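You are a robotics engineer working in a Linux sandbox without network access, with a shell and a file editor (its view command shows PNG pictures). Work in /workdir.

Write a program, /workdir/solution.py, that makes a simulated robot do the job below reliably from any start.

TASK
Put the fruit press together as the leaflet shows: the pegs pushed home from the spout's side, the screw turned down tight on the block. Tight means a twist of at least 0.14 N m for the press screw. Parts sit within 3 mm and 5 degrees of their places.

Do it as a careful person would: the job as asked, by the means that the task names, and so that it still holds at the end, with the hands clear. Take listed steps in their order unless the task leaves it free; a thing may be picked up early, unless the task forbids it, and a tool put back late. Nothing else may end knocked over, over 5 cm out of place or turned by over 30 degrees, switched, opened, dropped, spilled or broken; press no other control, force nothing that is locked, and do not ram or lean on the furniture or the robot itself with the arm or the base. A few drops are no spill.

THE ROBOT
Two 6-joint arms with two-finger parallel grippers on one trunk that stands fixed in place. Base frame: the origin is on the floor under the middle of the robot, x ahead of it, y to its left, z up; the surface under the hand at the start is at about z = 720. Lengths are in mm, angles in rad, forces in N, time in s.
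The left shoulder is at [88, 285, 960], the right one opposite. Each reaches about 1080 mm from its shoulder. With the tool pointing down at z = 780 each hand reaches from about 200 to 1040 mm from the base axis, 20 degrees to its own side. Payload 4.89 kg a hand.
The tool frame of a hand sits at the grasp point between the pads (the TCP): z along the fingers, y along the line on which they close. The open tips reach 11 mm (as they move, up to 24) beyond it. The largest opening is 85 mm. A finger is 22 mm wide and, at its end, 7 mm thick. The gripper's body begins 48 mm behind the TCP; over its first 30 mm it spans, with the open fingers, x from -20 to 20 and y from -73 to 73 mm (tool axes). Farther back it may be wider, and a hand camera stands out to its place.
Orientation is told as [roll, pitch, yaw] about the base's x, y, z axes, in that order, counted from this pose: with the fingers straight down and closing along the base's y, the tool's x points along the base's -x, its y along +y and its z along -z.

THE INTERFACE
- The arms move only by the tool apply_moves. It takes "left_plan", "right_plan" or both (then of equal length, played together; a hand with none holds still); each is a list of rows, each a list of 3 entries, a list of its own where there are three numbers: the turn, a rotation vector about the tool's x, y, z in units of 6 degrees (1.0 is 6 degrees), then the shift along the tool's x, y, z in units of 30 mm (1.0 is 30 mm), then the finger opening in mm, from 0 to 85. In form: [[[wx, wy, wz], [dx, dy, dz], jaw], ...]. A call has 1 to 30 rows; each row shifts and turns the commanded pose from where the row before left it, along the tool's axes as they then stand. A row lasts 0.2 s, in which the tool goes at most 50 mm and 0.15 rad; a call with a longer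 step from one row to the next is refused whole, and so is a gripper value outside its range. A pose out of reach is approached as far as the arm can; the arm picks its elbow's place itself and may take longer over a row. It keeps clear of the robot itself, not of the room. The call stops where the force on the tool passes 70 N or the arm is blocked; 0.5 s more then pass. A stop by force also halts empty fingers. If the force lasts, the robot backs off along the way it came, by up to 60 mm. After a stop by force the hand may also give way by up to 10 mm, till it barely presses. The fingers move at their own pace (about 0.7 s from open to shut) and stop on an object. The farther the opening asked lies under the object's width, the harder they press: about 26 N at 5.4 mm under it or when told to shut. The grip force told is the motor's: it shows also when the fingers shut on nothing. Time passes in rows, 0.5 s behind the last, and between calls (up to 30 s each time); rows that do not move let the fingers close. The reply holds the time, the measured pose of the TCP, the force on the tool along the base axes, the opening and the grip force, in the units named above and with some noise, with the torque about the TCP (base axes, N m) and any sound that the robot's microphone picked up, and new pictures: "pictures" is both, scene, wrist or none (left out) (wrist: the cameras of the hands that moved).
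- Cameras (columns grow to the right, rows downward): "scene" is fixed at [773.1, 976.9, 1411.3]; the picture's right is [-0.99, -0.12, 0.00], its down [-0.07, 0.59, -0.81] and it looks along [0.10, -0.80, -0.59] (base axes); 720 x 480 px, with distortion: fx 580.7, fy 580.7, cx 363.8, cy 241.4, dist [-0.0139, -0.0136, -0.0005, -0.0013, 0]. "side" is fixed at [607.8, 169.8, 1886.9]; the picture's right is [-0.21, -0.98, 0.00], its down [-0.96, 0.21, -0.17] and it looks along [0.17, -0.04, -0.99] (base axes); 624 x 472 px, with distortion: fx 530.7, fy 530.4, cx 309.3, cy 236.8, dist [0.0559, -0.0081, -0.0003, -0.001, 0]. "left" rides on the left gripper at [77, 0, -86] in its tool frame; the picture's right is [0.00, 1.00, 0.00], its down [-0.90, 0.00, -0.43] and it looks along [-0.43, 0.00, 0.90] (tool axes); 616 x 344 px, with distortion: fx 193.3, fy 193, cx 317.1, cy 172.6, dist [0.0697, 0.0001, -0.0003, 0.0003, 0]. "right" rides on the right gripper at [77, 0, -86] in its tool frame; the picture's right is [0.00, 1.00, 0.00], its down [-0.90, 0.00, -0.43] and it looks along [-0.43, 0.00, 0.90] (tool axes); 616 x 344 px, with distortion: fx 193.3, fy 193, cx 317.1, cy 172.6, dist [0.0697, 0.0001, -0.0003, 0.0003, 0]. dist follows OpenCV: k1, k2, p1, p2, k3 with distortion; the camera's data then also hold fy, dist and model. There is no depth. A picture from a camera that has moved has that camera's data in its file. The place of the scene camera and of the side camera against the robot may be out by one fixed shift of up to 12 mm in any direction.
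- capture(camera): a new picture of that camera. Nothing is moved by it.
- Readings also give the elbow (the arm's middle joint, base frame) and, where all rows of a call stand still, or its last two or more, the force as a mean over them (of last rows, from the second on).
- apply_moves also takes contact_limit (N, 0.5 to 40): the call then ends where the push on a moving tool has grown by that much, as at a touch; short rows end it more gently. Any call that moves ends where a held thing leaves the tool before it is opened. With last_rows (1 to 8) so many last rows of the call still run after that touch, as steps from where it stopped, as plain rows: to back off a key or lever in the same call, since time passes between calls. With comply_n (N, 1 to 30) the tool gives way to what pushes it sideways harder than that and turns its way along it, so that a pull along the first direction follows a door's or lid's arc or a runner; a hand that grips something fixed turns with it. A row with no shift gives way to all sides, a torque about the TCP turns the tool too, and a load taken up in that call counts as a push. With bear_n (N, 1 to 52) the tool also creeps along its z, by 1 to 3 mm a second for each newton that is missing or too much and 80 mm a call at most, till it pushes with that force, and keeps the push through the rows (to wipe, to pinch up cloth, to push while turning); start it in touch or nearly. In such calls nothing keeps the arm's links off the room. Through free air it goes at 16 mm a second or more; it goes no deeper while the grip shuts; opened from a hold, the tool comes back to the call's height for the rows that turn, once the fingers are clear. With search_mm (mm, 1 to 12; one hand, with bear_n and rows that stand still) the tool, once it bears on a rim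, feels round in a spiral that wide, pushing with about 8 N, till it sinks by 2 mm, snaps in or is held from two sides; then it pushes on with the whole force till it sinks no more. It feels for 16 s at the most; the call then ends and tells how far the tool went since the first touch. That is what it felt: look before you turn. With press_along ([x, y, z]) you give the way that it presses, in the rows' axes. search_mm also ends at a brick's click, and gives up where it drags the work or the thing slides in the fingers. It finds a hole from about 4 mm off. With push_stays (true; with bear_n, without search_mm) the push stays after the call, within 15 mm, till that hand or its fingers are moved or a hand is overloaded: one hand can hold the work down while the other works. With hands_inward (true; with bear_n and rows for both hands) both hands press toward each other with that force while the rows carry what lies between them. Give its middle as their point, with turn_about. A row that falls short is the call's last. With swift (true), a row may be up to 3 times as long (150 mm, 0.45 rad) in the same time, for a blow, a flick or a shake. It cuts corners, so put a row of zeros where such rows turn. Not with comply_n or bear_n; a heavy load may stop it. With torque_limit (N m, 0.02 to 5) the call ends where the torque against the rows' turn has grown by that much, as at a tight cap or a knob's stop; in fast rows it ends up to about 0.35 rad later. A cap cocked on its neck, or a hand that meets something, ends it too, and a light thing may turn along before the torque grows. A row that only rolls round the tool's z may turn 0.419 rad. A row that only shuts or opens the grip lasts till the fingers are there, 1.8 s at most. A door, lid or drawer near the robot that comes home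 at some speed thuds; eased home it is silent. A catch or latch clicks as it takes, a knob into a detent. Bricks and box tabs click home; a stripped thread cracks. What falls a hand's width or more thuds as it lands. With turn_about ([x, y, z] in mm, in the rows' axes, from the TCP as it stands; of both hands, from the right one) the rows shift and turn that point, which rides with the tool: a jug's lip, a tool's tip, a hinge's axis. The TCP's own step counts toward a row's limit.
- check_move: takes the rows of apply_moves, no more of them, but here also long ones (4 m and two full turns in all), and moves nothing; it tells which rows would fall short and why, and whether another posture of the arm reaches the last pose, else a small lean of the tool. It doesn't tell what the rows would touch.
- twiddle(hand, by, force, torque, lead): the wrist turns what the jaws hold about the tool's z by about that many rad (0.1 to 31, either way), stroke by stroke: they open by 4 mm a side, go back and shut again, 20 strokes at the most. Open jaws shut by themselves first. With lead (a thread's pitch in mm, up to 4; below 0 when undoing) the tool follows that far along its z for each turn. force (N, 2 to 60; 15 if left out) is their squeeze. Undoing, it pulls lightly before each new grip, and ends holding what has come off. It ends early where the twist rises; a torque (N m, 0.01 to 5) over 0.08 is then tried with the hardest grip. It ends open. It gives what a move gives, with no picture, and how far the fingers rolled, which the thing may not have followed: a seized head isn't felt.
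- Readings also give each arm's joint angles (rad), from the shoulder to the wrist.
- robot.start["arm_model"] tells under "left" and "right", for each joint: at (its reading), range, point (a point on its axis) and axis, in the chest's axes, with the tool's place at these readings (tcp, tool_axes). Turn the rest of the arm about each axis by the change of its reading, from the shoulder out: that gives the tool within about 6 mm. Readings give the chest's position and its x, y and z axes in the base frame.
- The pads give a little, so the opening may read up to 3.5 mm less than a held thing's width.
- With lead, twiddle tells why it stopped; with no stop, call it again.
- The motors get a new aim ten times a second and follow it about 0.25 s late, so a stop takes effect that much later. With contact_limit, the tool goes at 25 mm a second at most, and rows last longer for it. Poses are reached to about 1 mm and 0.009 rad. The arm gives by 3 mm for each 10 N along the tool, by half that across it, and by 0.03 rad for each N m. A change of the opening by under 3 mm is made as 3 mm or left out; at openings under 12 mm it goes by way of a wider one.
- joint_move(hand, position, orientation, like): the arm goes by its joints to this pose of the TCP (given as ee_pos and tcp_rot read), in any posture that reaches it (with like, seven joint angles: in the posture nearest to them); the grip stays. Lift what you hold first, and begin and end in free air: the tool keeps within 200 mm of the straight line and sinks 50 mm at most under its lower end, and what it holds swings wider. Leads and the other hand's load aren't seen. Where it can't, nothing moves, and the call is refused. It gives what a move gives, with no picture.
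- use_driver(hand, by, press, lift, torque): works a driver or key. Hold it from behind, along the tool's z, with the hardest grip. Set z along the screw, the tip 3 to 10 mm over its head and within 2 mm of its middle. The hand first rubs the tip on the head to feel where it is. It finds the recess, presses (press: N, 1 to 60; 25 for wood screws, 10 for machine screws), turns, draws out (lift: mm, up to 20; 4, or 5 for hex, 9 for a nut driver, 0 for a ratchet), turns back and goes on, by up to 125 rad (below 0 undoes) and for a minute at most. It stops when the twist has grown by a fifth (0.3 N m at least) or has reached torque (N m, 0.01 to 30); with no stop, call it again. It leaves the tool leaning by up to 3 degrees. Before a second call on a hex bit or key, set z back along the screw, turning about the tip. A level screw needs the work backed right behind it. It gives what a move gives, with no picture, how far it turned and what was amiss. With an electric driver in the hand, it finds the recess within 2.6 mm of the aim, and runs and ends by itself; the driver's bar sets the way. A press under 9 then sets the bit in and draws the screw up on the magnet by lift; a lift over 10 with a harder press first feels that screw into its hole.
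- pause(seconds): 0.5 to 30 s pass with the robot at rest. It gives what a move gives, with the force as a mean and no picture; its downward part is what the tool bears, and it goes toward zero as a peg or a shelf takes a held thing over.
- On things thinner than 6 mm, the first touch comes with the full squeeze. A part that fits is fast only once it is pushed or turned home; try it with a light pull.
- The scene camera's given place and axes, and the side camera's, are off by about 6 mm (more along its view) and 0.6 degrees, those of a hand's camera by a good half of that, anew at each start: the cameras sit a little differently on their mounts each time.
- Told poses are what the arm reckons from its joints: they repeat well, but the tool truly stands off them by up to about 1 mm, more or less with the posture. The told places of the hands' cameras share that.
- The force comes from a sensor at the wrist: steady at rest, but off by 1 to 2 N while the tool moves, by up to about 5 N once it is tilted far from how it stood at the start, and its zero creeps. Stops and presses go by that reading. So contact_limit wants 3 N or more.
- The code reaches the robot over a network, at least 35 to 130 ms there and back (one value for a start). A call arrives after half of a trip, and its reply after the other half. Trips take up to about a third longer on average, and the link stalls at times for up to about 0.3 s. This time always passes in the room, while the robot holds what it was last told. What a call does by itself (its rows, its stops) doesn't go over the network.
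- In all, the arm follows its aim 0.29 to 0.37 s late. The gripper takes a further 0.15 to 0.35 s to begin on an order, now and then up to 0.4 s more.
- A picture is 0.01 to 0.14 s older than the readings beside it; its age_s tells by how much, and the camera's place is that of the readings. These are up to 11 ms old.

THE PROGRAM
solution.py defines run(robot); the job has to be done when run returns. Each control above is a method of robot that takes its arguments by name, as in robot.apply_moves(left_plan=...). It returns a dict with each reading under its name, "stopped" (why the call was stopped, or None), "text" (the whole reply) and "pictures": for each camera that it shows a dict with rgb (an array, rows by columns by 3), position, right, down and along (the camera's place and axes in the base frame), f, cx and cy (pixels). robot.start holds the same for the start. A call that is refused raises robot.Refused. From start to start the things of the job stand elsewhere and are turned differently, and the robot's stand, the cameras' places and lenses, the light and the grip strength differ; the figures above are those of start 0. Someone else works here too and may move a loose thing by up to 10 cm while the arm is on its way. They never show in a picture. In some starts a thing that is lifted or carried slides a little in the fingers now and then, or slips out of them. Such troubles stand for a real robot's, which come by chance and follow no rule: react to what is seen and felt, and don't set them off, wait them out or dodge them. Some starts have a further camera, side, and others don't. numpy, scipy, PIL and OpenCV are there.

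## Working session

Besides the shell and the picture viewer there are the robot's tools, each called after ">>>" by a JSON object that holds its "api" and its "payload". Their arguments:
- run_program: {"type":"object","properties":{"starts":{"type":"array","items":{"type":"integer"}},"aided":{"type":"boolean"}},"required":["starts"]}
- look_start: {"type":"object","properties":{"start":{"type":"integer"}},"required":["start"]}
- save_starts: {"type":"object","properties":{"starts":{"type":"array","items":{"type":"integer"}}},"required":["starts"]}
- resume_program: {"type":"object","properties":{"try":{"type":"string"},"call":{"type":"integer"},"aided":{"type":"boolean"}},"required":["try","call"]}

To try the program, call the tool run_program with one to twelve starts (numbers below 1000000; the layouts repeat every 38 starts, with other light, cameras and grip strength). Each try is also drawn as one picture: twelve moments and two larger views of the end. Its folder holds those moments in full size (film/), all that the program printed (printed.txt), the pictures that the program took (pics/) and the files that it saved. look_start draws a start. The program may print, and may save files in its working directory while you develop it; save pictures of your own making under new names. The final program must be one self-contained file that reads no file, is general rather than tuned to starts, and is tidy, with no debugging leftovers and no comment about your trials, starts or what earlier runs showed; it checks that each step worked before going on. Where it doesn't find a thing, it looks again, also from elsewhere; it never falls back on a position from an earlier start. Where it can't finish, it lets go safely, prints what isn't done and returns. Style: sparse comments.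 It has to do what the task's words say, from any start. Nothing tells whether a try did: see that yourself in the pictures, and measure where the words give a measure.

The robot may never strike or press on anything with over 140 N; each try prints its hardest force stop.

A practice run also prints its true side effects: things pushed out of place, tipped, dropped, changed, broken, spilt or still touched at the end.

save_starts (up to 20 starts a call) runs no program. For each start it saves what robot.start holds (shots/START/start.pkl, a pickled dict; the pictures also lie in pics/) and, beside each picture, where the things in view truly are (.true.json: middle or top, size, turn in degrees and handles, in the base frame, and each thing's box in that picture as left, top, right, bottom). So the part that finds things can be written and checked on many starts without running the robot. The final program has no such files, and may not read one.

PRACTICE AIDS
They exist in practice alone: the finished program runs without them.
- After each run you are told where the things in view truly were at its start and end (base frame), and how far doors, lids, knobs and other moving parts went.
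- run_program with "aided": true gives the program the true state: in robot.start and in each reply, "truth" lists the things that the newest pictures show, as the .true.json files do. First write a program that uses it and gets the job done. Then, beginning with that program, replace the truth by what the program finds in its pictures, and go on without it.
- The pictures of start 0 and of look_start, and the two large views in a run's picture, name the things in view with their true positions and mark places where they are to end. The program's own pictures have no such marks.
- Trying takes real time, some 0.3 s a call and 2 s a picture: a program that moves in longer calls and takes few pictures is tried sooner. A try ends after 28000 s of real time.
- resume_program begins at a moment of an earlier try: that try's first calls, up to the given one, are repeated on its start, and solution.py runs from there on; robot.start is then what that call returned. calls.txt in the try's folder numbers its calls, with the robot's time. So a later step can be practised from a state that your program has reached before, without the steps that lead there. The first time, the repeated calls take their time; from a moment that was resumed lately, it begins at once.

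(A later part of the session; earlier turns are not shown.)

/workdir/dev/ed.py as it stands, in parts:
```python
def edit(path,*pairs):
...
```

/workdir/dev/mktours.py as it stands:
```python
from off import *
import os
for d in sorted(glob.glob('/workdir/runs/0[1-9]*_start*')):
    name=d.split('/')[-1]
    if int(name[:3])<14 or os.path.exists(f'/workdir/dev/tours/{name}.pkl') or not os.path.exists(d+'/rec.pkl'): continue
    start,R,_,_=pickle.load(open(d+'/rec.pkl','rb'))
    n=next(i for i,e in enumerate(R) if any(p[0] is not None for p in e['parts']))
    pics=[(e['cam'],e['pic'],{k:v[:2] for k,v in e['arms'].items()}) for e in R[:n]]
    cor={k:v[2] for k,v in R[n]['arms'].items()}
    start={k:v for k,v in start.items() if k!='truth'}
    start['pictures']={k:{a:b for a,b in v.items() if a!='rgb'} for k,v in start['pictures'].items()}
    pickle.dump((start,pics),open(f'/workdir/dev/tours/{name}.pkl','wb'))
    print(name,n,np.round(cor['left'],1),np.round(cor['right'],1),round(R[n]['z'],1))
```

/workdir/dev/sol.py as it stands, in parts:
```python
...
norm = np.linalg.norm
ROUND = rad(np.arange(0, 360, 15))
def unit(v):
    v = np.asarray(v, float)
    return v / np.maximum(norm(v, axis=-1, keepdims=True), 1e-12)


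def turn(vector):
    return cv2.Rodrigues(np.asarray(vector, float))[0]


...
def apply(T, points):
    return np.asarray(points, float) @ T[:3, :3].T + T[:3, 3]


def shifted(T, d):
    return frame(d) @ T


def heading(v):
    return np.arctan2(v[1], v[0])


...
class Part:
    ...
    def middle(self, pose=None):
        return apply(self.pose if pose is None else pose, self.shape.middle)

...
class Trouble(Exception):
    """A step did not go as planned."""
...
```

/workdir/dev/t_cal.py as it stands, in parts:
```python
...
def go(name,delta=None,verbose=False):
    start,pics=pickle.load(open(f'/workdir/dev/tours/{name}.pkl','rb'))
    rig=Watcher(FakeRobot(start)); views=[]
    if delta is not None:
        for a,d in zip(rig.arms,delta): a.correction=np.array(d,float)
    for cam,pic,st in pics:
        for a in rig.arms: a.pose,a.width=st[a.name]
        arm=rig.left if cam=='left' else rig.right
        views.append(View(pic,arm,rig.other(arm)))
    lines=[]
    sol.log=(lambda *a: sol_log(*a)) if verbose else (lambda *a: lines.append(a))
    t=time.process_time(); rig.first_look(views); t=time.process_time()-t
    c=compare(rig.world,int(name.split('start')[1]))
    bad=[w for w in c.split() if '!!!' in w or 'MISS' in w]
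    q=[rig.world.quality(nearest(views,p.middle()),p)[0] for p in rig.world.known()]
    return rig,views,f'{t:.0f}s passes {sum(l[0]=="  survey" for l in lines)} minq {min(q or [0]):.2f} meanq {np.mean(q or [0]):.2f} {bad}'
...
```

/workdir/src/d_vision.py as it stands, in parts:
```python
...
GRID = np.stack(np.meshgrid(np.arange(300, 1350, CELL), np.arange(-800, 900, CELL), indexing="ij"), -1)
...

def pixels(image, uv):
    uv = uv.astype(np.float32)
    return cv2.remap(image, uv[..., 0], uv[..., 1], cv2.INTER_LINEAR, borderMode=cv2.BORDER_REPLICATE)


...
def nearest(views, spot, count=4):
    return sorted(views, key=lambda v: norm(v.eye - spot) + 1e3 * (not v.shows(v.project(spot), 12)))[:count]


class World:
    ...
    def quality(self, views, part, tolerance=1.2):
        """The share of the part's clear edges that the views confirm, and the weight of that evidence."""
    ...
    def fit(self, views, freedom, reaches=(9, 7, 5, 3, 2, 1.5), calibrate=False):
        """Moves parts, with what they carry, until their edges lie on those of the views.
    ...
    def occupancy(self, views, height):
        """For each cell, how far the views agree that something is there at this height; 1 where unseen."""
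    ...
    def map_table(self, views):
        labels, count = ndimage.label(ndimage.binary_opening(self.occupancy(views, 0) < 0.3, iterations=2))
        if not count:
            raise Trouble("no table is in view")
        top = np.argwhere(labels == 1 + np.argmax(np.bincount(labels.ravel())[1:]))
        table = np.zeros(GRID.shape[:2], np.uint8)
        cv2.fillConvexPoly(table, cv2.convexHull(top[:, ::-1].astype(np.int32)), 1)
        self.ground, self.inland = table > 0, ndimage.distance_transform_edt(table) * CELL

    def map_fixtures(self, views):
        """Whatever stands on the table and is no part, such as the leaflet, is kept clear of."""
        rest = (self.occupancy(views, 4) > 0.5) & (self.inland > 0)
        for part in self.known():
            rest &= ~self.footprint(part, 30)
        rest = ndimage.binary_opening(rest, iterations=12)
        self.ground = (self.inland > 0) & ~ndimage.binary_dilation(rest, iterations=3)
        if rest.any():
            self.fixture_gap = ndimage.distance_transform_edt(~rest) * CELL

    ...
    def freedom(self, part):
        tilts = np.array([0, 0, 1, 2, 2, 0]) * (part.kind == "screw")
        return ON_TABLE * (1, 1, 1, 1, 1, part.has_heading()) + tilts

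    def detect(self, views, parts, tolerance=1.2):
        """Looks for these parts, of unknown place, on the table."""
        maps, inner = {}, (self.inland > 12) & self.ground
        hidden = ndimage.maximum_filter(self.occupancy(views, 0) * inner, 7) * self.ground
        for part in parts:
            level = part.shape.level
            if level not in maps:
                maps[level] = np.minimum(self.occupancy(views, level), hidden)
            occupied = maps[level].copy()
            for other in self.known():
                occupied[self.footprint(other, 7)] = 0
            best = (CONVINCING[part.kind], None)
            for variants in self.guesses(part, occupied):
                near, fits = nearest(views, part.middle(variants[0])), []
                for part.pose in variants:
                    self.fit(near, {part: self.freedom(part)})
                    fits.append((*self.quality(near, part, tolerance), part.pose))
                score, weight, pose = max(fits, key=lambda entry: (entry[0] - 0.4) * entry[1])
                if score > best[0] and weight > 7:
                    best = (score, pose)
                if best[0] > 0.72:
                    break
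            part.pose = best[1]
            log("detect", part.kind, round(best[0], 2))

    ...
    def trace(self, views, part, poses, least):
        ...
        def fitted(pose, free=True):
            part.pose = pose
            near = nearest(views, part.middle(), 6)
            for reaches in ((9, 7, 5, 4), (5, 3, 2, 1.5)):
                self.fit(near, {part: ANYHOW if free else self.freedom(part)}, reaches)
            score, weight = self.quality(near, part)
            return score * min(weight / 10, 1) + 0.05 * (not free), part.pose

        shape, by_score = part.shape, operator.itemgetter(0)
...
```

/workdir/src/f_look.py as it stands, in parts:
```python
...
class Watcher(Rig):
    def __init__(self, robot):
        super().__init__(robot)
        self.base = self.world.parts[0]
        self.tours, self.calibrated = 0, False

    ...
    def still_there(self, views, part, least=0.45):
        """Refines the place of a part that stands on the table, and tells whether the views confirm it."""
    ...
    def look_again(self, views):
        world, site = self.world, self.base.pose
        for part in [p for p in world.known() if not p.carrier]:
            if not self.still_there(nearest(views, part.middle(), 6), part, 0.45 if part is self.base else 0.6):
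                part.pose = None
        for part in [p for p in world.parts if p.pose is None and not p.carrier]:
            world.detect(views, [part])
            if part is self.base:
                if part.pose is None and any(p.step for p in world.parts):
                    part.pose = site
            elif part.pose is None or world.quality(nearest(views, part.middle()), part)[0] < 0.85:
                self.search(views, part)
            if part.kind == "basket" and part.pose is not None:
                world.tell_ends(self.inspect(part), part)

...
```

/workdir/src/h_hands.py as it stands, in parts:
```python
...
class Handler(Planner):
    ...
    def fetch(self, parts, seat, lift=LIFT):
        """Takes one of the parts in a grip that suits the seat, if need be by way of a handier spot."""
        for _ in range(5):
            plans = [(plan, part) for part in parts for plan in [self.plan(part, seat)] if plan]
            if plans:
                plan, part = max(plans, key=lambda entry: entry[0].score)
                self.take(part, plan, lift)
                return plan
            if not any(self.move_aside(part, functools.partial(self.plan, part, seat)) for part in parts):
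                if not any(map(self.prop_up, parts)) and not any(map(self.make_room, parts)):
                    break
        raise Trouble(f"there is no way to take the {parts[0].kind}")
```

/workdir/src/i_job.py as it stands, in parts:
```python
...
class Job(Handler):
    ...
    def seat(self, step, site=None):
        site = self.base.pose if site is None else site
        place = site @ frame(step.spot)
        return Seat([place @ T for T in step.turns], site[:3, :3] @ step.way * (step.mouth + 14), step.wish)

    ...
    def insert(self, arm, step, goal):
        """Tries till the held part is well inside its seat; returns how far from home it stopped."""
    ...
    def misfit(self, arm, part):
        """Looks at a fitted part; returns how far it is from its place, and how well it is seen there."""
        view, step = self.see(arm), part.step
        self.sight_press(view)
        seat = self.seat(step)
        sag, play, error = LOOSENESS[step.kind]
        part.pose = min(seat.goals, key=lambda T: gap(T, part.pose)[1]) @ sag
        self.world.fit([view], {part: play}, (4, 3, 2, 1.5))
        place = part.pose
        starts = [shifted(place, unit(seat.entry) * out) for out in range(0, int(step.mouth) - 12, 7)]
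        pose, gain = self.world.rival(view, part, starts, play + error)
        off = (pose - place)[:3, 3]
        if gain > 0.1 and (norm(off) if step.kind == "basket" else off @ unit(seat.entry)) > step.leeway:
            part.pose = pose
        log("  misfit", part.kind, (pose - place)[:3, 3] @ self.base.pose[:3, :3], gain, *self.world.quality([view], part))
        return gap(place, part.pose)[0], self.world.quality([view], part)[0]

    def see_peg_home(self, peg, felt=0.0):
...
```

```bash
cd /workdir; cat > /tmp/e.py <<'EOF'
import sys; sys.path.insert(0,'/workdir/dev')
from ed import edit
edit('src/d_vision.py',
('''def pixels(image, uv):''','''def largest(mask):
    labels, count = ndimage.label(mask)
    return labels == 1 + np.argmax(np.bincount(labels.ravel())[1:]) if count else mask


def pixels(image, uv):'''),
(('''        labels, count = ndimage.label(ndimage.binary_opening(self.occupancy''','''        table = np.zeros(GRID'''),
'''        top = np.argwhere(largest(ndimage.binary_opening(self.occupancy(views, 0) < 0.3, iterations=2)))
        if not len(top):
            raise Trouble("no table is in view")
'''),
('''        """Whatever stands on the table and is no part, such as the leaflet, is kept clear of."""''',
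 '''        """Maps the leaflet, to be kept clear of: the one big thing on the table that is no part."""'''),
('rest = ndimage.binary_opening(rest, iterations=12)','rest = largest(ndimage.binary_opening(rest, iterations=12))'),
('''        maps, inner = {}, (self.inland > 12) & self.ground
''','''        def best_fit(part, starts):
            near, fits = nearest(views, part.middle(starts[0])), []
            for part.pose in starts:
                self.fit(near, {part: self.freedom(part)})
                fits.append((*self.quality(near, part, tolerance), part.pose))
            return max(fits, key=lambda entry: (entry[0] - 0.4) * entry[1])

        maps, inner = {}, (self.inland > 12) & self.ground
'''),
(('''                near, fits = nearest(views, part.middle(variants[0])), []''','''                if score > best[0] and weight > 7'''),
'''                score, weight, pose = best_fit(part, variants)
                if 0.3 < score < 0.72:
                    yaw = heading(pose[:3, :3] @ part.shape.axis)
                    score, weight, pose = best_fit(part, [pose] + [shifted(pose, turn(Z * (yaw + a)) @ X * 9) for a in ROUND[::6]])
'''),
('''            return score * min(weight / 10, 1) + 0.05 * (not free), part.pose
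''','''            sunk = self.z - apply(part.pose, shape.points)[:, 2].min()
            return score * min(weight / 10, 1) + 0.05 * (not free) - 0.05 * max(sunk - 2, 0), part.pose
'''))
edit('src/f_look.py',
('self.tours, self.calibrated = 0, False','self.tours, self.calibrated, self.doubted = 0, False, []'),
('''            if not self.still_there(nearest(views, part.middle(), 6), part, 0.45 if part is self.base else 0.6):
                part.pose = None
''','''            least = 0.45 if part is self.base else 0.6
            if part in self.doubted or not self.still_there(nearest(views, part.middle(), 6), part, least):
                part.pose = None
        self.doubted = []
'''))
edit('src/h_hands.py',('''        raise Trouble(f"there is no way''','''        self.doubted = parts
        raise Trouble(f"there is no way'''))
edit('src/i_job.py',
('''        if gain > 0.1 and (norm(off) if step.kind == "basket" else off @ unit(seat.entry)) > step.leeway:
            part.pose = pose
''','''        if gain > 0.1 and (norm(off) if step.kind == "basket" else off @ unit(seat.entry)) > step.leeway:
            part.pose = pose
            if step.kind != "peg" and self.world.quality([view], part)[0] < 0.4:
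                part.pose = place
'''))
EOF
python3 /tmp/e.py; dev/build.sh dev/hooks.py dev/run1.py; cd dev; python3 mktours.py; ls tours | wc -l; (ls tours/034* | head -6 | xargs env OMP_NUM_THREADS=1 python3 t_cal.py 1 0 > /tmp/a.txt &  ls tours/034* | tail -6 | xargs env OMP_NUM_THREADS=1 python3 t_cal.py 1 0 > /tmp/b.txt; wait); cat /tmp/a.txt /tmp/b.txt
```

```text
018_start105 14 [ 1.4  1.5 -1.6  0.4 -0.6 -0.4] [ 3.   2.6  4.1 -0.2 -0.2  0.5] 720.1
018_start106 14 [ 1.5 -2.1  1.   0.4 -0.2 -0. ] [ 3.9  1.3  3.2  0.4 -0.7 -0.7] 720.0
018_start107 14 [-0.5 -1.2  2.  -0.3 -0.6 -0.6] [ 1.5  0.1 -2.3  0.3 -0.4 -0.4] 720.7
018_start108 14 [-1.3  1.9 -6.7  0.1  0.2 -0.3] [ 1.5  3.1 10.   0.1 -0.2  0. ] 720.7
018_start109 14 [ 3.1 -2.8 -8.4 -0.3  0.5 -0.4] [-0.6  2.  -1.7 -0.1 -0.  -0.1] 718.9
018_start110 14 [-1.2 -2.6  3.5 -0.1  0.   0.4] [-0.1  3.5  3.7 -0.4  0.3 -0.4] 720.4
018_start111 14 [-1.4 -1.   3.2 -0.4 -0.4  0.1] [ 0.3 -1.2  1.5  0.2  0.8  0.4] 719.7
018_start112 14 [ 4.1  0.9  4.4  0.7  0.  -0.5] [ 1.8  2.8 -0.9  0.   0.5 -0.3] 720.5
019_start110 0 [-1.2 -2.6  3.5 -0.1  0.   0.4] [-0.1  3.5  3.7 -0.4  0.3 -0.4] 720.4
020_start81 0 [ 3.9  0.1 -0.9  0.4 -0.1 -0.3] [ 4.1  0.1 -2.5  0.3 -0.6  0.6] 719.9
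021_start110 0 [-1.2 -2.6  3.5 -0.1  0.   0.4] [-0.1  3.5  3.7 -0.4  0.3 -0.4] 720.4
022_start110 0 [-1.2 -2.6  3.5 -0.1  0.   0.4] [-0.1  3.5  3.7 -0.4  0.3 -0.4] 720.4
023_start106 0 [ 1.5 -2.1  1.   0.4 -0.2 -0. ] [ 3.9  1.3  3.2  0.4 -0.7 -0.7] 720.0
024_start110 0 [-1.2 -2.6  3.5 -0.1  0.   0.4] [-0.1  3.5  3.7 -0.4  0.3 -0.4] 720.4
025_start110 0 [-1.2 -2.6  3.5 -0.1  0.   0.4] [-0.1  3.5  3.7 -0.4  0.3 -0.4] 720.4
026_start111 0 [-1.4 -1.   3.2 -0.4 -0.4  0.1] [ 0.3 -1.2  1.5  0.2  0.8  0.4] 719.7
027_start85 0 [-1.7  1.8 -0.5  0.5 -0.6 -0.2] [-0.5 -0.   1.5  0.2  0.6  0. ] 720.1
028_start90 0 [-2.   3.1 -5.1  0.   0.2  0.6] [-4.8 -1.3  6.7 -0.2  0.2  0.6] 720.2
029_start102 0 [-2.7 -2.1 -3.  -0.2  0.4  0.3] [-0.9  1.  -6.4  0.4 -0.5 -0. ] 721.3
030_start80 0 [ 0.1  2.   5.2 -0.   0.3 -0.4] [ 2.7  1.  -0.3  0.5  0.1 -0.2] 721.1
031_start94 0 [ 1.8 -0.4 -3.3 -0.3  0.4 -0.1] [ 0.4 -2.6  5.3  0.4 -0.4  0.1] 720.0
032_start88 0 [ 1.2 -4.  -1.7 -0.4 -0.   0.1] [ 2.2  0.9  3.4  0.1  0.5 -0.5] 719.9
033_start108 0 [-1.3  1.9 -6.7  0.1  0.2 -0.3] [ 1.5  3.1 10.   0.1 -0.2  0. ] 720.7
034_start114 14 [1.6 1.1 1.8 0.4 0.4 0.5] [-2.1  1.9 -3.5  0.6  0.2  0.2] 720.8
034_start117 14 [ 0.2 -1.2 -3.2  0.4  0.2 -1. ] [ 1.9 -1.8  0.4  0.2 -0.1 -1.1] 718.0
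034_start120 14 [ 2.2 -1.4 -2.2 -0.2 -0.9  0.2] [-0.1 -0.   0.8 -0.6  0.  -0.7] 720.1
034_start123 14 [-2.5 -0.8 -1.8  0.4 -0.2  0. ] [-2.6 -1.5  3.1 -0.3 -0.1 -0.3] 720.6
034_start126 14 [ 4.9 -1.  -7.5  0.   1.   0.1] [ 2.2 -0.   6.6  0.3  0.4  0.2] 720.3
034_start129 14 [-0.5 -1.6 -0.4 -0.4  0.7  0.1] [-4.4 -1.4  6.1 -0.4  0.1 -0. ] 720.5
034_start132 14 [-0.4  1.3 -8.6  0.2  0.2 -0.1] [-1.1 -1.1  0.4 -0.3 -0.6 -0.1] 720.6
034_start135 14 [-0.9  3.1  0.1  0.1  0.5 -0.7] [ 1.5  2.2  4.6  0.3 -0.2 -0.1] 720.0
034_start138 14 [-1.1  0.5  3.4  0.2 -0.   0.4] [ 0.9 -2.8  1.8 -0.1  0.2 -0.3] 720.0
034_start141 14 [-3.  -1.4  0.9 -0.5  0.4 -1. ] [ 0.1  0.2 -3.3  0.2  0.2  0.6] 720.1
034_start144 14 [2.9 2.8 3.  0.6 0.3 0.1] [ 0.5 -2.   3.3  0.1  0.1  0.3] 720.9
034_start147 14 [ 1.8  1.4 -7.4 -0.2 -0.2  0.9] [ 1.4 -1.7  7.1 -0.2 -0.1 -0.1] 720.4
75
034_start114 [1.6 1.1 1.8 0.4 0.4 0.5] [-2.1  1.9 -3.5  0.6  0.2  0.2] 20s passes 2 minq 0.82 meanq 0.93 []
034_start117 [ 0.2 -1.2 -3.2  0.4  0.2 -1. ] [ 1.9 -1.8  0.4  0.2 -0.1 -1.1] 21s passes 2 minq 0.82 meanq 0.92 []
034_start120 [ 2.2 -1.4 -2.2 -0.2 -0.9  0.2] [-0.1 -0.   0.8 -0.6  0.  -0.7] 20s passes 2 minq 0.77 meanq 0.94 []
034_start123 [-2.5 -0.8 -1.8  0.4 -0.2  0. ] [-2.6 -1.5  3.1 -0.3 -0.1 -0.3] 22s passes 2 minq 0.77 meanq 0.93 []
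034_start126 [ 4.9 -0.9 -7.5  0.   1.   0.1] [ 2.2 -0.   6.6  0.3  0.4  0.2] 28s passes 2 minq 0.76 meanq 0.92 []
034_start129 [-0.5 -1.6 -0.4 -0.4  0.7  0.1] [-4.4 -1.4  6.1 -0.4  0.1 -0. ] 23s passes 2 minq 0.80 meanq 0.92 []
034_start132 [-0.4  1.3 -8.6  0.2  0.2 -0.1] [-1.1 -1.1  0.4 -0.3 -0.6 -0.1] 21s passes 2 minq 0.84 meanq 0.94 []
034_start135 [-0.9  3.3 -0.1  0.1  0.5 -0.7] [ 1.5  2.4  4.4  0.3 -0.2 -0.1] 23s passes 2 minq 0.82 meanq 0.94 []
034_start138 [-1.1  0.5  3.4  0.2 -0.   0.4] [ 0.9 -2.8  1.8 -0.1  0.2 -0.3] 20s passes 2 minq 0.82 meanq 0.93 []
034_start141 [-3.  -1.4  0.9 -0.5  0.4 -1. ] [ 0.1  0.1 -3.3  0.2  0.2  0.6] 20s passes 2 minq 0.78 meanq 0.93 []
034_start144 [2.6 2.5 3.  0.5 0.4 0.1] [ 0.5 -2.   3.3  0.1  0.1  0.3] 23s passes 2 minq 0.71 meanq 0.91 []
034_start147 [ 1.8  1.4 -7.5 -0.2 -0.2  0.9] [ 1.4 -1.7  7.1 -0.2 -0.1 -0.1] 25s passes 2 minq 0.75 meanq 0.94 []
```

```bash
cd /workdir/dev; rm -f tours/019* tours/02* tours/03[0-3]*; ls tours | wc -l; (ls tours/01* | awk 'NR%2' | xargs env OMP_NUM_THREADS=1 python3 t_cal.py 1 0 > /tmp/a.txt &  ls tours/01* | awk 'NR%2==0' | xargs env OMP_NUM_THREADS=1 python3 t_cal.py 1 0 > /tmp/b.txt; wait); cat /tmp/a.txt /tmp/b.txt | sed 's/\[[^]]*\] \[[^]]*\]//' | awk '{printf "%s %s p%s q%s %s; ", $1,$2,$4,$6,$9 $10 $11}'
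```

```text
60
014_start39 24s p2 q0.90 []; 014_start43 25s p2 q0.82 []; 014_start46 23s p2 q0.70 []; 014_start49 20s p2 q0.81 []; 015_start40 20s p2 q0.87 []; 015_start53 22s p2 q0.86 []; 015_start55 22s p2 q0.75 []; 015_start57 22s p2 q0.83 []; 015_start60 26s p2 q0.73 []; 015_start62 20s p2 q0.79 []; 016_start63 22s p2 q0.76 []; 016_start65 22s p2 q0.73 []; 016_start67 21s p2 q0.77 []; 016_start69 36s p3 q0.68 []; 016_start71 22s p2 q0.64 []; 016_start73 23s p2 q0.77 []; 017_start102 22s p2 q0.86 []; 017_start80 22s p2 q0.76 []; 017_start85 23s p2 q0.77 []; 017_start90 26s p2 q0.73 []; 018_start105 22s p2 q0.70 []; 018_start107 23s p2 q0.73 []; 018_start109 25s p2 q0.69 []; 018_start111 20s p2 q0.80 []; 014_start41 24s p2 q0.75 []; 014_start44 21s p2 q0.70 []; 014_start48 20s p2 q0.85 []; 014_start50 21s p2 q0.80 []; 015_start52 23s p2 q0.70 []; 015_start54 24s p2 q0.77 []; 015_start56 22s p2 q0.82 []; 015_start58 29s p2 q0.80 []; 015_start61 27s p2 q0.81 []; 015_start79 20s p2 q0.78 []; 016_start64 22s p2 q0.79 []; 016_start66 24s p2 q0.72 []; 016_start68 24s p2 q0.69 []; 016_start70 23s p2 q0.79 []; 016_start72 22s p2 q0.84 []; 016_start75 24s p2 q0.72 []; 017_start104 33s p2 q0.74 []; 017_start81 22s p2 q0.82 []; 017_start88 22s p2 q0.74 []; 017_start94 24s p2 q0.85 []; 018_start106 22s p2 q0.79 []; 018_start108 25s p2 q0.72 []; 018_start110 21s p2 q0.83 []; 018_start112 24s p2 q0.77 []; 
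```

>>> {"api": "run_program", "payload": {"starts": [115,118,121,124,127,130,133,136,139,142,145,148], "aided": false}}

```text
start 115: the program ran to its end; ended at 1061 s after 686 calls; force stops 0; side effects: none; picture: runs/035_start115/film.png
truly, at the start (base frame, mm): press base middle [870.0, -40.0, 764.0], turned -86.0 degrees; press post middle [809.0, 171.0, 738.0], turned -84.0 degrees; press post middle [802.0, 244.0, 738.0], turned -98.0 degrees; press peg middle [686.0, 93.0, 728.0], turned -93.0 degrees; press peg middle [714.0, 37.0, 728.0], turned -79.0 degrees; press peg middle [706.0, -23.0, 728.0], turned -70.0 degrees; press peg middle [695.0, -90.0, 728.0], turned -112.0 degrees; slatted basket middle [1049.0, -199.0, 760.0], turned -68.0 degrees; pressing block middle [687.0, -364.0, 743.0], turned -85.0 degrees; press beam middle [820.0, 329.0, 739.0], turned -1.0 degrees; press screw middle [820.0, -473.0, 737.0], turned -149.0 degrees
truly, at the end (base frame, mm): press base middle [747.0, -60.0, 764.0], turned -122.0 degrees; press post middle [797.0, 18.0, 853.0], turned -122.0 degrees; press post middle [700.0, -138.0, 853.0], turned -122.0 degrees; press peg middle [785.0, 26.0, 755.0], turned -124.0 degrees; press peg middle [688.0, -131.0, 944.0], turned -121.0 degrees; press peg middle [785.0, 25.0, 944.0], turned -121.0 degrees; press peg middle [689.0, -131.0, 755.0], turned -122.0 degrees; slatted basket middle [749.0, -60.0, 827.0], turned -72.0 degrees; pressing block middle [748.0, -60.0, 865.0], turned -56.0 degrees; press beam middle [749.0, -60.0, 929.0], turned 58.0 degrees; press screw middle [749.0, -60.0, 948.0], turned -163.0 degrees
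................................................................................................................................................................................................................................................................................................................................................................................................................................................................................................................................................................................................................................................................................................................................................................................................................................................................................................................................................................................................................................................................................................................................................................................................................................................................................................................................................................................................................................................................................................................................................................................................................................................................................................................................................................................................................................................................................................................................................................................................................................................................................................................................................................................................................................................................................................................................................................................................................................................................................................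...................................................................................................

start 118: the program ran to its end; ended at 830 s after 584 calls; force stops 0; side effects: none; picture: runs/035_start118/film.png
truly, at the start (base frame, mm): press base middle [843.0, 88.0, 764.0], turned 67.0 degrees; press post middle [785.0, 292.0, 738.0], turned -91.0 degrees; press post middle [784.0, 359.0, 738.0], turned -93.0 degrees; press peg middle [639.0, 174.0, 728.0], turned -96.0 degrees; press peg middle [636.0, 131.0, 728.0], turned -94.0 degrees; press peg middle [632.0, 67.0, 728.0], turned -101.0 degrees; press peg middle [656.0, -22.0, 728.0], turned -79.0 degrees; slatted basket middle [938.0, -150.0, 760.0], turned 36.0 degrees; pressing block middle [943.0, -287.0, 743.0], turned -136.0 degrees; press beam middle [875.0, 445.0, 739.0], turned -174.0 degrees; press screw middle [591.0, -146.0, 737.0], turned -113.0 degrees; screw block middle [740.0, -240.0, 740.0], turned -90.0 degrees
truly, at the end (base frame, mm): press base middle [794.0, 80.0, 764.0], turned -90.0 degrees; press post middle [794.0, -12.0, 853.0], turned -91.0 degrees; press post middle [796.0, 172.0, 853.0], turned -91.0 degrees; press peg middle [781.0, -11.0, 944.0], turned -91.0 degrees; press peg middle [782.0, 172.0, 944.0], turned -90.0 degrees; press peg middle [782.0, 172.0, 754.0], turned -89.0 degrees; press peg middle [781.0, -11.0, 754.0], turned -92.0 degrees; slatted basket middle [794.0, 81.0, 827.0], turned 47.0 degrees; pressing block middle [795.0, 80.0, 865.0], turned -106.0 degrees; press beam middle [796.0, 81.0, 929.0], turned 89.0 degrees; press screw middle [796.0, 81.0, 948.0], turned -144.0 degrees
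................................................................................................................................................................................................................................................................................................................................................................................................................................................................................................................................................................................................................................................................................................................................................................................................................................................................................................................................................................................................................................................................................................................................................................................................................................................................................................................................................................................................................................................................................................................................................................................................................................................................................................................................................................................................................................................................................................................................................................................................................................................................................................................................................................................................................................................................................................................................................................................................................................................................................................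...................................................................................................

start 121: the program ran to its end; ended at 1065 s after 710 calls; force stops 0; side effects: none; picture: runs/035_start121/film.png
truly, at the start (base frame, mm): press base middle [849.0, 36.0, 764.0], turned -80.0 degrees; press post middle [859.0, 232.0, 738.0], turned -92.0 degrees; press post middle [795.0, 282.0, 738.0], turned -88.0 degrees; press peg middle [671.0, 197.0, 728.0], turned -98.0 degrees; press peg middle [658.0, 135.0, 728.0], turned -93.0 degrees; press peg middle [656.0, 38.0, 728.0], turned -59.0 degrees; press peg middle [653.0, -72.0, 728.0], turned -66.0 degrees; slatted basket middle [957.0, -216.0, 760.0], turned 112.0 degrees; pressing block middle [716.0, -195.0, 743.0], turned 167.0 degrees; press beam middle [845.0, 377.0, 739.0], turned 3.0 degrees; press screw middle [843.0, -225.0, 737.0], turned 72.0 degrees; screw block middle [740.0, -290.0, 740.0], turned -90.0 degrees
truly, at the end (base frame, mm): press base middle [778.0, 21.0, 764.0], turned -120.0 degrees; press post middle [733.0, -60.0, 853.0], turned -120.0 degrees; press post middle [825.0, 99.0, 853.0], turned -120.0 degrees; press peg middle [722.0, -52.0, 754.0], turned -121.0 degrees; press peg middle [813.0, 106.0, 754.0], turned -119.0 degrees; press peg middle [812.0, 107.0, 944.0], turned -121.0 degrees; press peg middle [720.0, -52.0, 944.0], turned -119.0 degrees; slatted basket middle [779.0, 20.0, 827.0], turned 126.0 degrees; pressing block middle [780.0, 20.0, 865.0], turned -177.0 degrees; press beam middle [780.0, 20.0, 929.0], turned 60.0 degrees; press screw middle [780.0, 20.0, 948.0], turned -159.0 degrees
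................................................................................................................................................................................................................................................................................................................................................................................................................................................................................................................................................................................................................................................................................................................................................................................................................................................................................................................................................................................................................................................................................................................................................................................................................................................................................................................................................................................................................................................................................................................................................................................................................................................................................................................................................................................................................................................................................................................................................................................................................................................................................................................................................................................................................................................................................................................................................................................................................................................................................................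...................................................................................................

start 124: the program ran to its end; ended at 1030 s after 672 calls; force stops 0; side effects: none; picture: runs/035_start124/film.png
truly, at the start (base frame, mm): press base middle [877.0, 48.0, 764.0], turned 89.0 degrees; press post middle [839.0, 256.0, 738.0], turned -92.0 degrees; press post middle [864.0, 316.0, 738.0], turned -89.0 degrees; press peg middle [681.0, 176.0, 728.0], turned -66.0 degrees; press peg middle [727.0, 110.0, 728.0], turned -72.0 degrees; press peg middle [695.0, 12.0, 728.0], turned -67.0 degrees; press peg middle [678.0, -42.0, 728.0], turned -89.0 degrees; slatted basket middle [1060.0, -61.0, 760.0], turned -141.0 degrees; pressing block middle [632.0, -135.0, 743.0], turned 86.0 degrees; press beam middle [714.0, 457.0, 739.0], turned -36.0 degrees; press screw middle [882.0, -316.0, 737.0], turned 40.0 degrees; screw block middle [740.0, -290.0, 740.0], turned -90.0 degrees
truly, at the end (base frame, mm): press base middle [765.0, 39.0, 764.0], turned -120.0 degrees; press post middle [812.0, 118.0, 853.0], turned -120.0 degrees; press post middle [720.0, -41.0, 853.0], turned -120.0 degrees; press peg middle [800.0, 126.0, 754.0], turned -121.0 degrees; press peg middle [709.0, -33.0, 944.0], turned -122.0 degrees; press peg middle [800.0, 126.0, 944.0], turned -120.0 degrees; press peg middle [708.0, -35.0, 754.0], turned -117.0 degrees; slatted basket middle [766.0, 40.0, 827.0], turned -161.0 degrees; pressing block middle [766.0, 39.0, 865.0], turned 101.0 degrees; press beam middle [766.0, 38.0, 929.0], turned -120.0 degrees; press screw middle [766.0, 38.0, 948.0], turned -155.0 degrees
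................................................................................................................................................................................................................................................................................................................................................................................................................................................................................................................................................................................................................................................................................................................................................................................................................................................................................................................................................................................................................................................................................................................................................................................................................................................................................................................................................................................................................................................................................................................................................................................................................................................................................................................................................................................................................................................................................................................................................................................................................................................................................................................................................................................................................................................................................................................................................................................................................................................................................................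...................................................................................................

start 127: the program ran to its end; ended at 1012 s after 664 calls; force stops 0; side effects: none; picture: runs/035_start127/film.png
truly, at the start (base frame, mm): press base middle [836.0, -107.0, 764.0], turned -54.0 degrees; press post middle [916.0, 51.0, 738.0], turned -137.0 degrees; press post middle [950.0, 135.0, 738.0], turned -139.0 degrees; press peg middle [762.0, 144.0, 728.0], turned -136.0 degrees; press peg middle [725.0, 63.0, 728.0], turned -136.0 degrees; press peg middle [739.0, 107.0, 728.0], turned -127.0 degrees; press peg middle [678.0, 33.0, 728.0], turned -140.0 degrees; slatted basket middle [628.0, -430.0, 760.0], turned -70.0 degrees; pressing block middle [727.0, -361.0, 743.0], turned 116.0 degrees; press beam middle [1072.0, 292.0, 739.0], turned 48.0 degrees; press screw middle [605.0, -157.0, 737.0], turned -32.0 degrees; screw block middle [530.0, -233.0, 740.0], turned -135.0 degrees
truly, at the end (base frame, mm): press base middle [749.0, -101.0, 764.0], turned -75.0 degrees; press post middle [727.0, -11.0, 853.0], turned -75.0 degrees; press post middle [775.0, -189.0, 853.0], turned -75.0 degrees; press peg middle [762.0, -193.0, 944.0], turned -74.0 degrees; press peg middle [713.0, -16.0, 754.0], turned -73.0 degrees; press peg middle [714.0, -14.0, 944.0], turned -75.0 degrees; press peg middle [762.0, -193.0, 755.0], turned -74.0 degrees; slatted basket middle [750.0, -100.0, 827.0], turned -39.0 degrees; pressing block middle [749.0, -99.0, 865.0], turned 131.0 degrees; press beam middle [752.0, -100.0, 929.0], turned 105.0 degrees; press screw middle [752.0, -100.0, 948.0], turned -158.0 degrees; screw block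 middle [530.0, -233.0, 740.0], turned -135.0 degrees
..........................................................................................................................................................................................................................................................................................................................................................................................................................................................................................................................................................................................................................................................................................................................................................................................................................................................................................................................................................................................................................................................................................................................................................................................................................................................................................................................................................................................................................................................................................................................................................................................................................................................................................................................................................................................................................................................................................................................................................................................................................................................................................................................................................................................................................................................................................................................................................................................................................................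.........................................................................................................................................................

start 130: the program ran to its end; ended at 1108 s after 702 calls; force stops 0; side effects: none; picture: runs/035_start130/film.png
truly, at the start (base frame, mm): press base middle [982.0, -9.0, 764.0], turned 169.0 degrees; press post middle [831.0, 212.0, 738.0], turned -75.0 degrees; press post middle [781.0, 292.0, 738.0], turned -88.0 degrees; press peg middle [761.0, 107.0, 728.0], turned -69.0 degrees; press peg middle [764.0, 7.0, 728.0], turned -121.0 degrees; press peg middle [646.0, 53.0, 728.0], turned -97.0 degrees; press peg middle [648.0, -20.0, 728.0], turned -83.0 degrees; slatted basket middle [938.0, -263.0, 760.0], turned -25.0 degrees; pressing block middle [652.0, -302.0, 743.0], turned -92.0 degrees; press beam middle [736.0, 438.0, 739.0], turned -35.0 degrees; press screw middle [733.0, -130.0, 737.0], turned 60.0 degrees; screw block middle [740.0, -290.0, 740.0], turned -90.0 degrees
truly, at the end (base frame, mm): press base middle [734.0, -80.0, 764.0], turned -120.0 degrees; press post middle [782.0, -2.0, 853.0], turned -121.0 degrees; press post middle [689.0, -161.0, 853.0], turned -120.0 degrees; press peg middle [677.0, -154.0, 754.0], turned -119.0 degrees; press peg middle [678.0, -153.0, 944.0], turned -121.0 degrees; press peg middle [770.0, 5.0, 754.0], turned -119.0 degrees; press peg middle [770.0, 5.0, 944.0], turned -120.0 degrees; slatted basket middle [736.0, -80.0, 827.0], turned -12.0 degrees; pressing block middle [736.0, -81.0, 865.0], turned -77.0 degrees; press beam middle [736.0, -82.0, 929.0], turned -120.0 degrees; press screw middle [736.0, -82.0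, 948.0], turned 141.0 degrees
.................................................................................................................................................................................................................................................................................................................................................................................................................................................................................................................................................................................................................................................................................................................................................................................................................................................................................................................................................................................................................................................................................................................................................................................................................................................................................................................................................................................................................................................................................................................................................................................................................................................................................................................................................................................................................................................................................................................................................................................................................................................................................................................................................................................................................................................................................................................................................................................................................................................................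..................................................................................................................................

start 133: the program ran to its end; ended at 915 s after 600 calls; force stops 0; side effects: none; picture: runs/035_start133/film.png
truly, at the start (base frame, mm): press base middle [927.0, -55.0, 764.0], turned -111.0 degrees; press post middle [859.0, 142.0, 738.0], turned -81.0 degrees; press post middle [881.0, 222.0, 738.0], turned -89.0 degrees; press peg middle [690.0, 47.0, 728.0], turned -123.0 degrees; press peg middle [694.0, -16.0, 728.0], turned -79.0 degrees; press peg middle [706.0, -96.0, 728.0], turned -73.0 degrees; press peg middle [729.0, -162.0, 728.0], turned -65.0 degrees; slatted basket middle [931.0, -333.0, 760.0], turned -108.0 degrees; pressing block middle [792.0, -291.0, 743.0], turned -156.0 degrees; press beam middle [785.0, 290.0, 739.0], turned 6.0 degrees; press screw middle [809.0, -484.0, 737.0], turned 58.0 degrees; screw block middle [790.0, -390.0, 740.0], turned -90.0 degrees
truly, at the end (base frame, mm): press base middle [808.0, 80.0, 764.0], turned -75.0 degrees; press post middle [833.0, -8.0, 853.0], turned -75.0 degrees; press post middle [785.0, 169.0, 853.0], turned -75.0 degrees; press peg middle [773.0, 165.0, 944.0], turned -72.0 degrees; press peg middle [772.0, 166.0, 754.0], turned -76.0 degrees; press peg middle [820.0, -12.0, 754.0], turned -73.0 degrees; press peg middle [819.0, -13.0, 944.0], turned -74.0 degrees; slatted basket middle [809.0, 80.0, 827.0], turned -77.0 degrees; pressing block middle [809.0, 80.0, 865.0], turned -125.0 degrees; press beam middle [809.0, 80.0, 929.0], turned -75.0 degrees; press screw middle [809.0, 80.0, 948.0], turned -142.0 degrees
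................................................................................................................................................................................................................................................................................................................................................................................................................................................................................................................................................................................................................................................................................................................................................................................................................................................................................................................................................................................................................................................................................................................................................................................................................................................................................................................................................................................................................................................................................................................................................................................................................................................................................................................................................................................................................................................................................................................................................................................................................................................................................................................................................................................................................................................................................................................................................................................................................................................................................................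...................................................................................................

start 136: the program ran to its end; ended at 934 s after 630 calls; force stops 0; side effects: none; picture: runs/035_start136/film.png
truly, at the start (base frame, mm): press base middle [822.0, 1.0, 764.0], turned -179.0 degrees; press post middle [717.0, 246.0, 738.0], turned -96.0 degrees; press post middle [748.0, 305.0, 738.0], turned -90.0 degrees; press peg middle [633.0, 177.0, 728.0], turned -69.0 degrees; press peg middle [652.0, 113.0, 728.0], turned -88.0 degrees; press peg middle [617.0, 63.0, 728.0], turned -104.0 degrees; press peg middle [611.0, -31.0, 728.0], turned -60.0 degrees; slatted basket middle [963.0, -230.0, 760.0], turned 68.0 degrees; pressing block middle [629.0, -163.0, 743.0], turned 125.0 degrees; press beam middle [656.0, 443.0, 739.0], turned -136.0 degrees; press screw middle [791.0, -171.0, 737.0], turned 26.0 degrees; screw block middle [690.0, -290.0, 740.0], turned -90.0 degrees; leaflet middle [1030.0, 342.0, 853.0], turned -103.0 degrees
truly, at the end (base frame, mm): press base middle [765.0, 20.0, 764.0], turned -120.0 degrees; press post middle [813.0, 98.0, 853.0], turned -121.0 degrees; press post middle [719.0, -60.0, 853.0], turned -120.0 degrees; press peg middle [800.0, 104.0, 944.0], turned -118.0 degrees; press peg middle [707.0, -53.0, 755.0], turned -120.0 degrees; press peg middle [801.0, 106.0, 754.0], turned -123.0 degrees; press peg middle [708.0, -53.0, 944.0], turned -120.0 degrees; slatted basket middle [766.0, 19.0, 827.0], turned 83.0 degrees; pressing block middle [765.0, 19.0, 865.0], turned 140.0 degrees; press beam middle [766.0, 18.0, 929.0], turned -121.0 degrees; press screw middle [766.0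, 18.0, 948.0], turned -145.0 degrees
..........................................................................................................................................................................................................................................................................................................................................................................................................................................................................................................................................................................................................................................................................................................................................................................................................................................................................................................................................................................................................................................................................................................................................................................................................................................................................................................................................................................................................................................................................................................................................................................................................................................................................................................................................................................................................................................................................................................................................................................................................................................................................................................................................................................................................................................................................................................................................................................................................................................................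.........................................................................................................................................

start 139: the program ran to its end; ended at 978 s after 612 calls; force stops 0; side effects: none; picture: runs/035_start139/film.png
truly, at the start (base frame, mm): press base middle [847.0, 97.0, 764.0], turned -100.0 degrees; press post middle [836.0, 302.0, 738.0], turned -91.0 degrees; press post middle [824.0, 360.0, 738.0], turned -96.0 degrees; press peg middle [683.0, 220.0, 728.0], turned -92.0 degrees; press peg middle [686.0, 125.0, 728.0], turned -82.0 degrees; press peg middle [664.0, 71.0, 728.0], turned -105.0 degrees; press peg middle [670.0, -17.0, 728.0], turned -74.0 degrees; slatted basket middle [974.0, -132.0, 760.0], turned 161.0 degrees; pressing block middle [845.0, -115.0, 743.0], turned -56.0 degrees; press beam middle [756.0, 460.0, 739.0], turned -169.0 degrees; press screw middle [683.0, -145.0, 737.0], turned -135.0 degrees; screw block middle [740.0, -240.0, 740.0], turned -90.0 degrees
truly, at the end (base frame, mm): press base middle [823.0, 159.0, 764.0], turned -90.0 degrees; press post middle [825.0, 251.0, 853.0], turned -90.0 degrees; press post middle [825.0, 67.0, 853.0], turned -90.0 degrees; press peg middle [810.0, 251.0, 754.0], turned -88.0 degrees; press peg middle [810.0, 250.0, 944.0], turned -87.0 degrees; press peg middle [810.0, 68.0, 944.0], turned -90.0 degrees; press peg middle [811.0, 68.0, 754.0], turned -91.0 degrees; slatted basket middle [823.0, 160.0, 827.0], turned 178.0 degrees; pressing block middle [824.0, 159.0, 865.0], turned -131.0 degrees; press beam middle [824.0, 160.0, 929.0], turned 90.0 degrees; press screw middle [824.0, 160.0, 948.0], turned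 171.0 degrees
.................................................................................................................................................................................................................................................................................................................................................................................................................................................................................................................................................................................................................................................................................................................................................................................................................................................................................................................................................................................................................................................................................................................................................................................................................................................................................................................................................................................................................................................................................................................................................................................................................................................................................................................................................................................................................................................................................................................................................................................................................................................................................................................................................................................................................................................................................................................................................................................................................................................................................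..................................................................................................................

start 142: the program ran to its end; ended at 883 s after 612 calls; force stops 0; side effects: none; picture: runs/035_start142/film.png
truly, at the start (base frame, mm): press base middle [806.0, 111.0, 764.0], turned -78.0 degrees; press post middle [768.0, 295.0, 738.0], turned -86.0 degrees; press post middle [712.0, 390.0, 738.0], turned -89.0 degrees; press peg middle [636.0, 221.0, 728.0], turned -108.0 degrees; press peg middle [638.0, 126.0, 728.0], turned -103.0 degrees; press peg middle [640.0, -34.0, 728.0], turned -99.0 degrees; press peg middle [630.0, 39.0, 728.0], turned -79.0 degrees; slatted basket middle [814.0, -240.0, 760.0], turned -96.0 degrees; pressing block middle [685.0, -113.0, 743.0], turned 84.0 degrees; press beam middle [692.0, 500.0, 739.0], turned -176.0 degrees; press screw middle [614.0, -316.0, 737.0], turned 103.0 degrees; screw block middle [690.0, -240.0, 740.0], turned -90.0 degrees
truly, at the end (base frame, mm): press base middle [779.0, 79.0, 764.0], turned -89.0 degrees; press post middle [781.0, -12.0, 853.0], turned -89.0 degrees; press post middle [779.0, 172.0, 853.0], turned -89.0 degrees; press peg middle [768.0, -12.0, 944.0], turned -90.0 degrees; press peg middle [766.0, 172.0, 944.0], turned -90.0 degrees; press peg middle [765.0, 171.0, 754.0], turned -88.0 degrees; press peg middle [768.0, -14.0, 754.0], turned -87.0 degrees; slatted basket middle [782.0, 80.0, 827.0], turned -79.0 degrees; pressing block middle [780.0, 80.0, 865.0], turned 99.0 degrees; press beam middle [781.0, 80.0, 929.0], turned 91.0 degrees; press screw middle [781.0, 80.0, 948.0], turned -142.0 degrees
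................................................................................................................................................................................................................................................................................................................................................................................................................................................................................................................................................................................................................................................................................................................................................................................................................................................................................................................................................................................................................................................................................................................................................................................................................................................................................................................................................................................................................................................................................................................................................................................................................................................................................................................................................................................................................................................................................................................................................................................................................................................................................................................................................................................................................................................................................................................................................................................................................................................................................................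...................................................................................................

start 145: the program ran to its end; ended at 1208 s after 807 calls; force stops 0; side effects: none; picture: runs/035_start145/film.png
truly, at the start (base frame, mm): press base middle [935.0, -62.0, 764.0], turned -105.0 degrees; press post middle [786.0, 135.0, 738.0], turned -88.0 degrees; press post middle [900.0, 204.0, 738.0], turned -92.0 degrees; press peg middle [760.0, 44.0, 728.0], turned -76.0 degrees; press peg middle [702.0, -26.0, 728.0], turned -87.0 degrees; press peg middle [693.0, -80.0, 728.0], turned -65.0 degrees; press peg middle [725.0, -146.0, 728.0], turned -86.0 degrees; slatted basket middle [951.0, -321.0, 760.0], turned 103.0 degrees; pressing block middle [673.0, -259.0, 743.0], turned -160.0 degrees; press beam middle [807.0, 382.0, 739.0], turned 156.0 degrees; press screw middle [789.0, -338.0, 737.0], turned 176.0 degrees; screw block middle [794.0, -285.0, 740.0], turned -80.0 degrees
truly, at the end (base frame, mm): press base middle [733.0, 179.0, 764.0], turned -90.0 degrees; press post middle [735.0, 87.0, 853.0], turned -90.0 degrees; press post middle [734.0, 271.0, 853.0], turned -90.0 degrees; press peg middle [721.0, 86.0, 944.0], turned -87.0 degrees; press peg middle [720.0, 272.0, 754.0], turned -91.0 degrees; press peg middle [721.0, 272.0, 944.0], turned -91.0 degrees; press peg middle [721.0, 88.0, 754.0], turned -92.0 degrees; slatted basket middle [734.0, 181.0, 827.0], turned 103.0 degrees; pressing block middle [735.0, 180.0, 865.0], turned -129.0 degrees; press beam middle [735.0, 179.0, 929.0], turned 90.0 degrees; press screw middle [735.0, 179.0, 948.0], turned -81.0 degrees
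................................................................................................................................................................................................................................................................................................................................................................................................................................................................................................................................................................................................................................................................................................................................................................................................................................................................................................................................................................................................................................................................................................................................................................................................................................................................................................................................................................................................................................................................................................................................................................................................................................................................................................................................................................................................................................................................................................................................................................................................................................................................................................................................................................................................................................................................................................................................................................................................................................................................................................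...................................................................................................

start 148: the program ran to its end; ended at 1017 s after 668 calls; force stops 0; side effects: none; picture: runs/035_start148/film.png
truly, at the start (base frame, mm): press base middle [833.0, 45.0, 764.0], turned -89.0 degrees; press post middle [722.0, 257.0, 738.0], turned -87.0 degrees; press post middle [840.0, 341.0, 738.0], turned -85.0 degrees; press peg middle [636.0, 167.0, 728.0], turned -91.0 degrees; press peg middle [637.0, 108.0, 728.0], turned -90.0 degrees; press peg middle [652.0, 30.0, 728.0], turned -70.0 degrees; press peg middle [633.0, -47.0, 728.0], turned -93.0 degrees; slatted basket middle [805.0, -158.0, 760.0], turned 122.0 degrees; pressing block middle [662.0, -149.0, 743.0], turned -174.0 degrees; press beam middle [841.0, 466.0, 739.0], turned 155.0 degrees; press screw middle [850.0, -346.0, 737.0], turned -137.0 degrees; screw block middle [740.0, -290.0, 740.0], turned -90.0 degrees
truly, at the end (base frame, mm): press base middle [809.0, 61.0, 764.0], turned -120.0 degrees; press post middle [764.0, -19.0, 853.0], turned -120.0 degrees; press post middle [856.0, 140.0, 853.0], turned -120.0 degrees; press peg middle [752.0, -13.0, 944.0], turned -120.0 degrees; press peg middle [844.0, 147.0, 755.0], turned -121.0 degrees; press peg middle [844.0, 146.0, 944.0], turned -119.0 degrees; press peg middle [752.0, -12.0, 754.0], turned -121.0 degrees; slatted basket middle [811.0, 61.0, 827.0], turned 136.0 degrees; pressing block middle [810.0, 61.0, 865.0], turned -162.0 degrees; press beam middle [810.0, 60.0, 929.0], turned 60.0 degrees; press screw middle [810.0, 60.0, 948.0], turned -158.0 degrees
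................................................................................................................................................................................................................................................................................................................................................................................................................................................................................................................................................................................................................................................................................................................................................................................................................................................................................................................................................................................................................................................................................................................................................................................................................................................................................................................................................................................................................................................................................................................................................................................................................................................................................................................................................................................................................................................................................................................................................................................................................................................................................................................................................................................................................................................................................................................................................................................................................................................................................................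...................................................................................................
```

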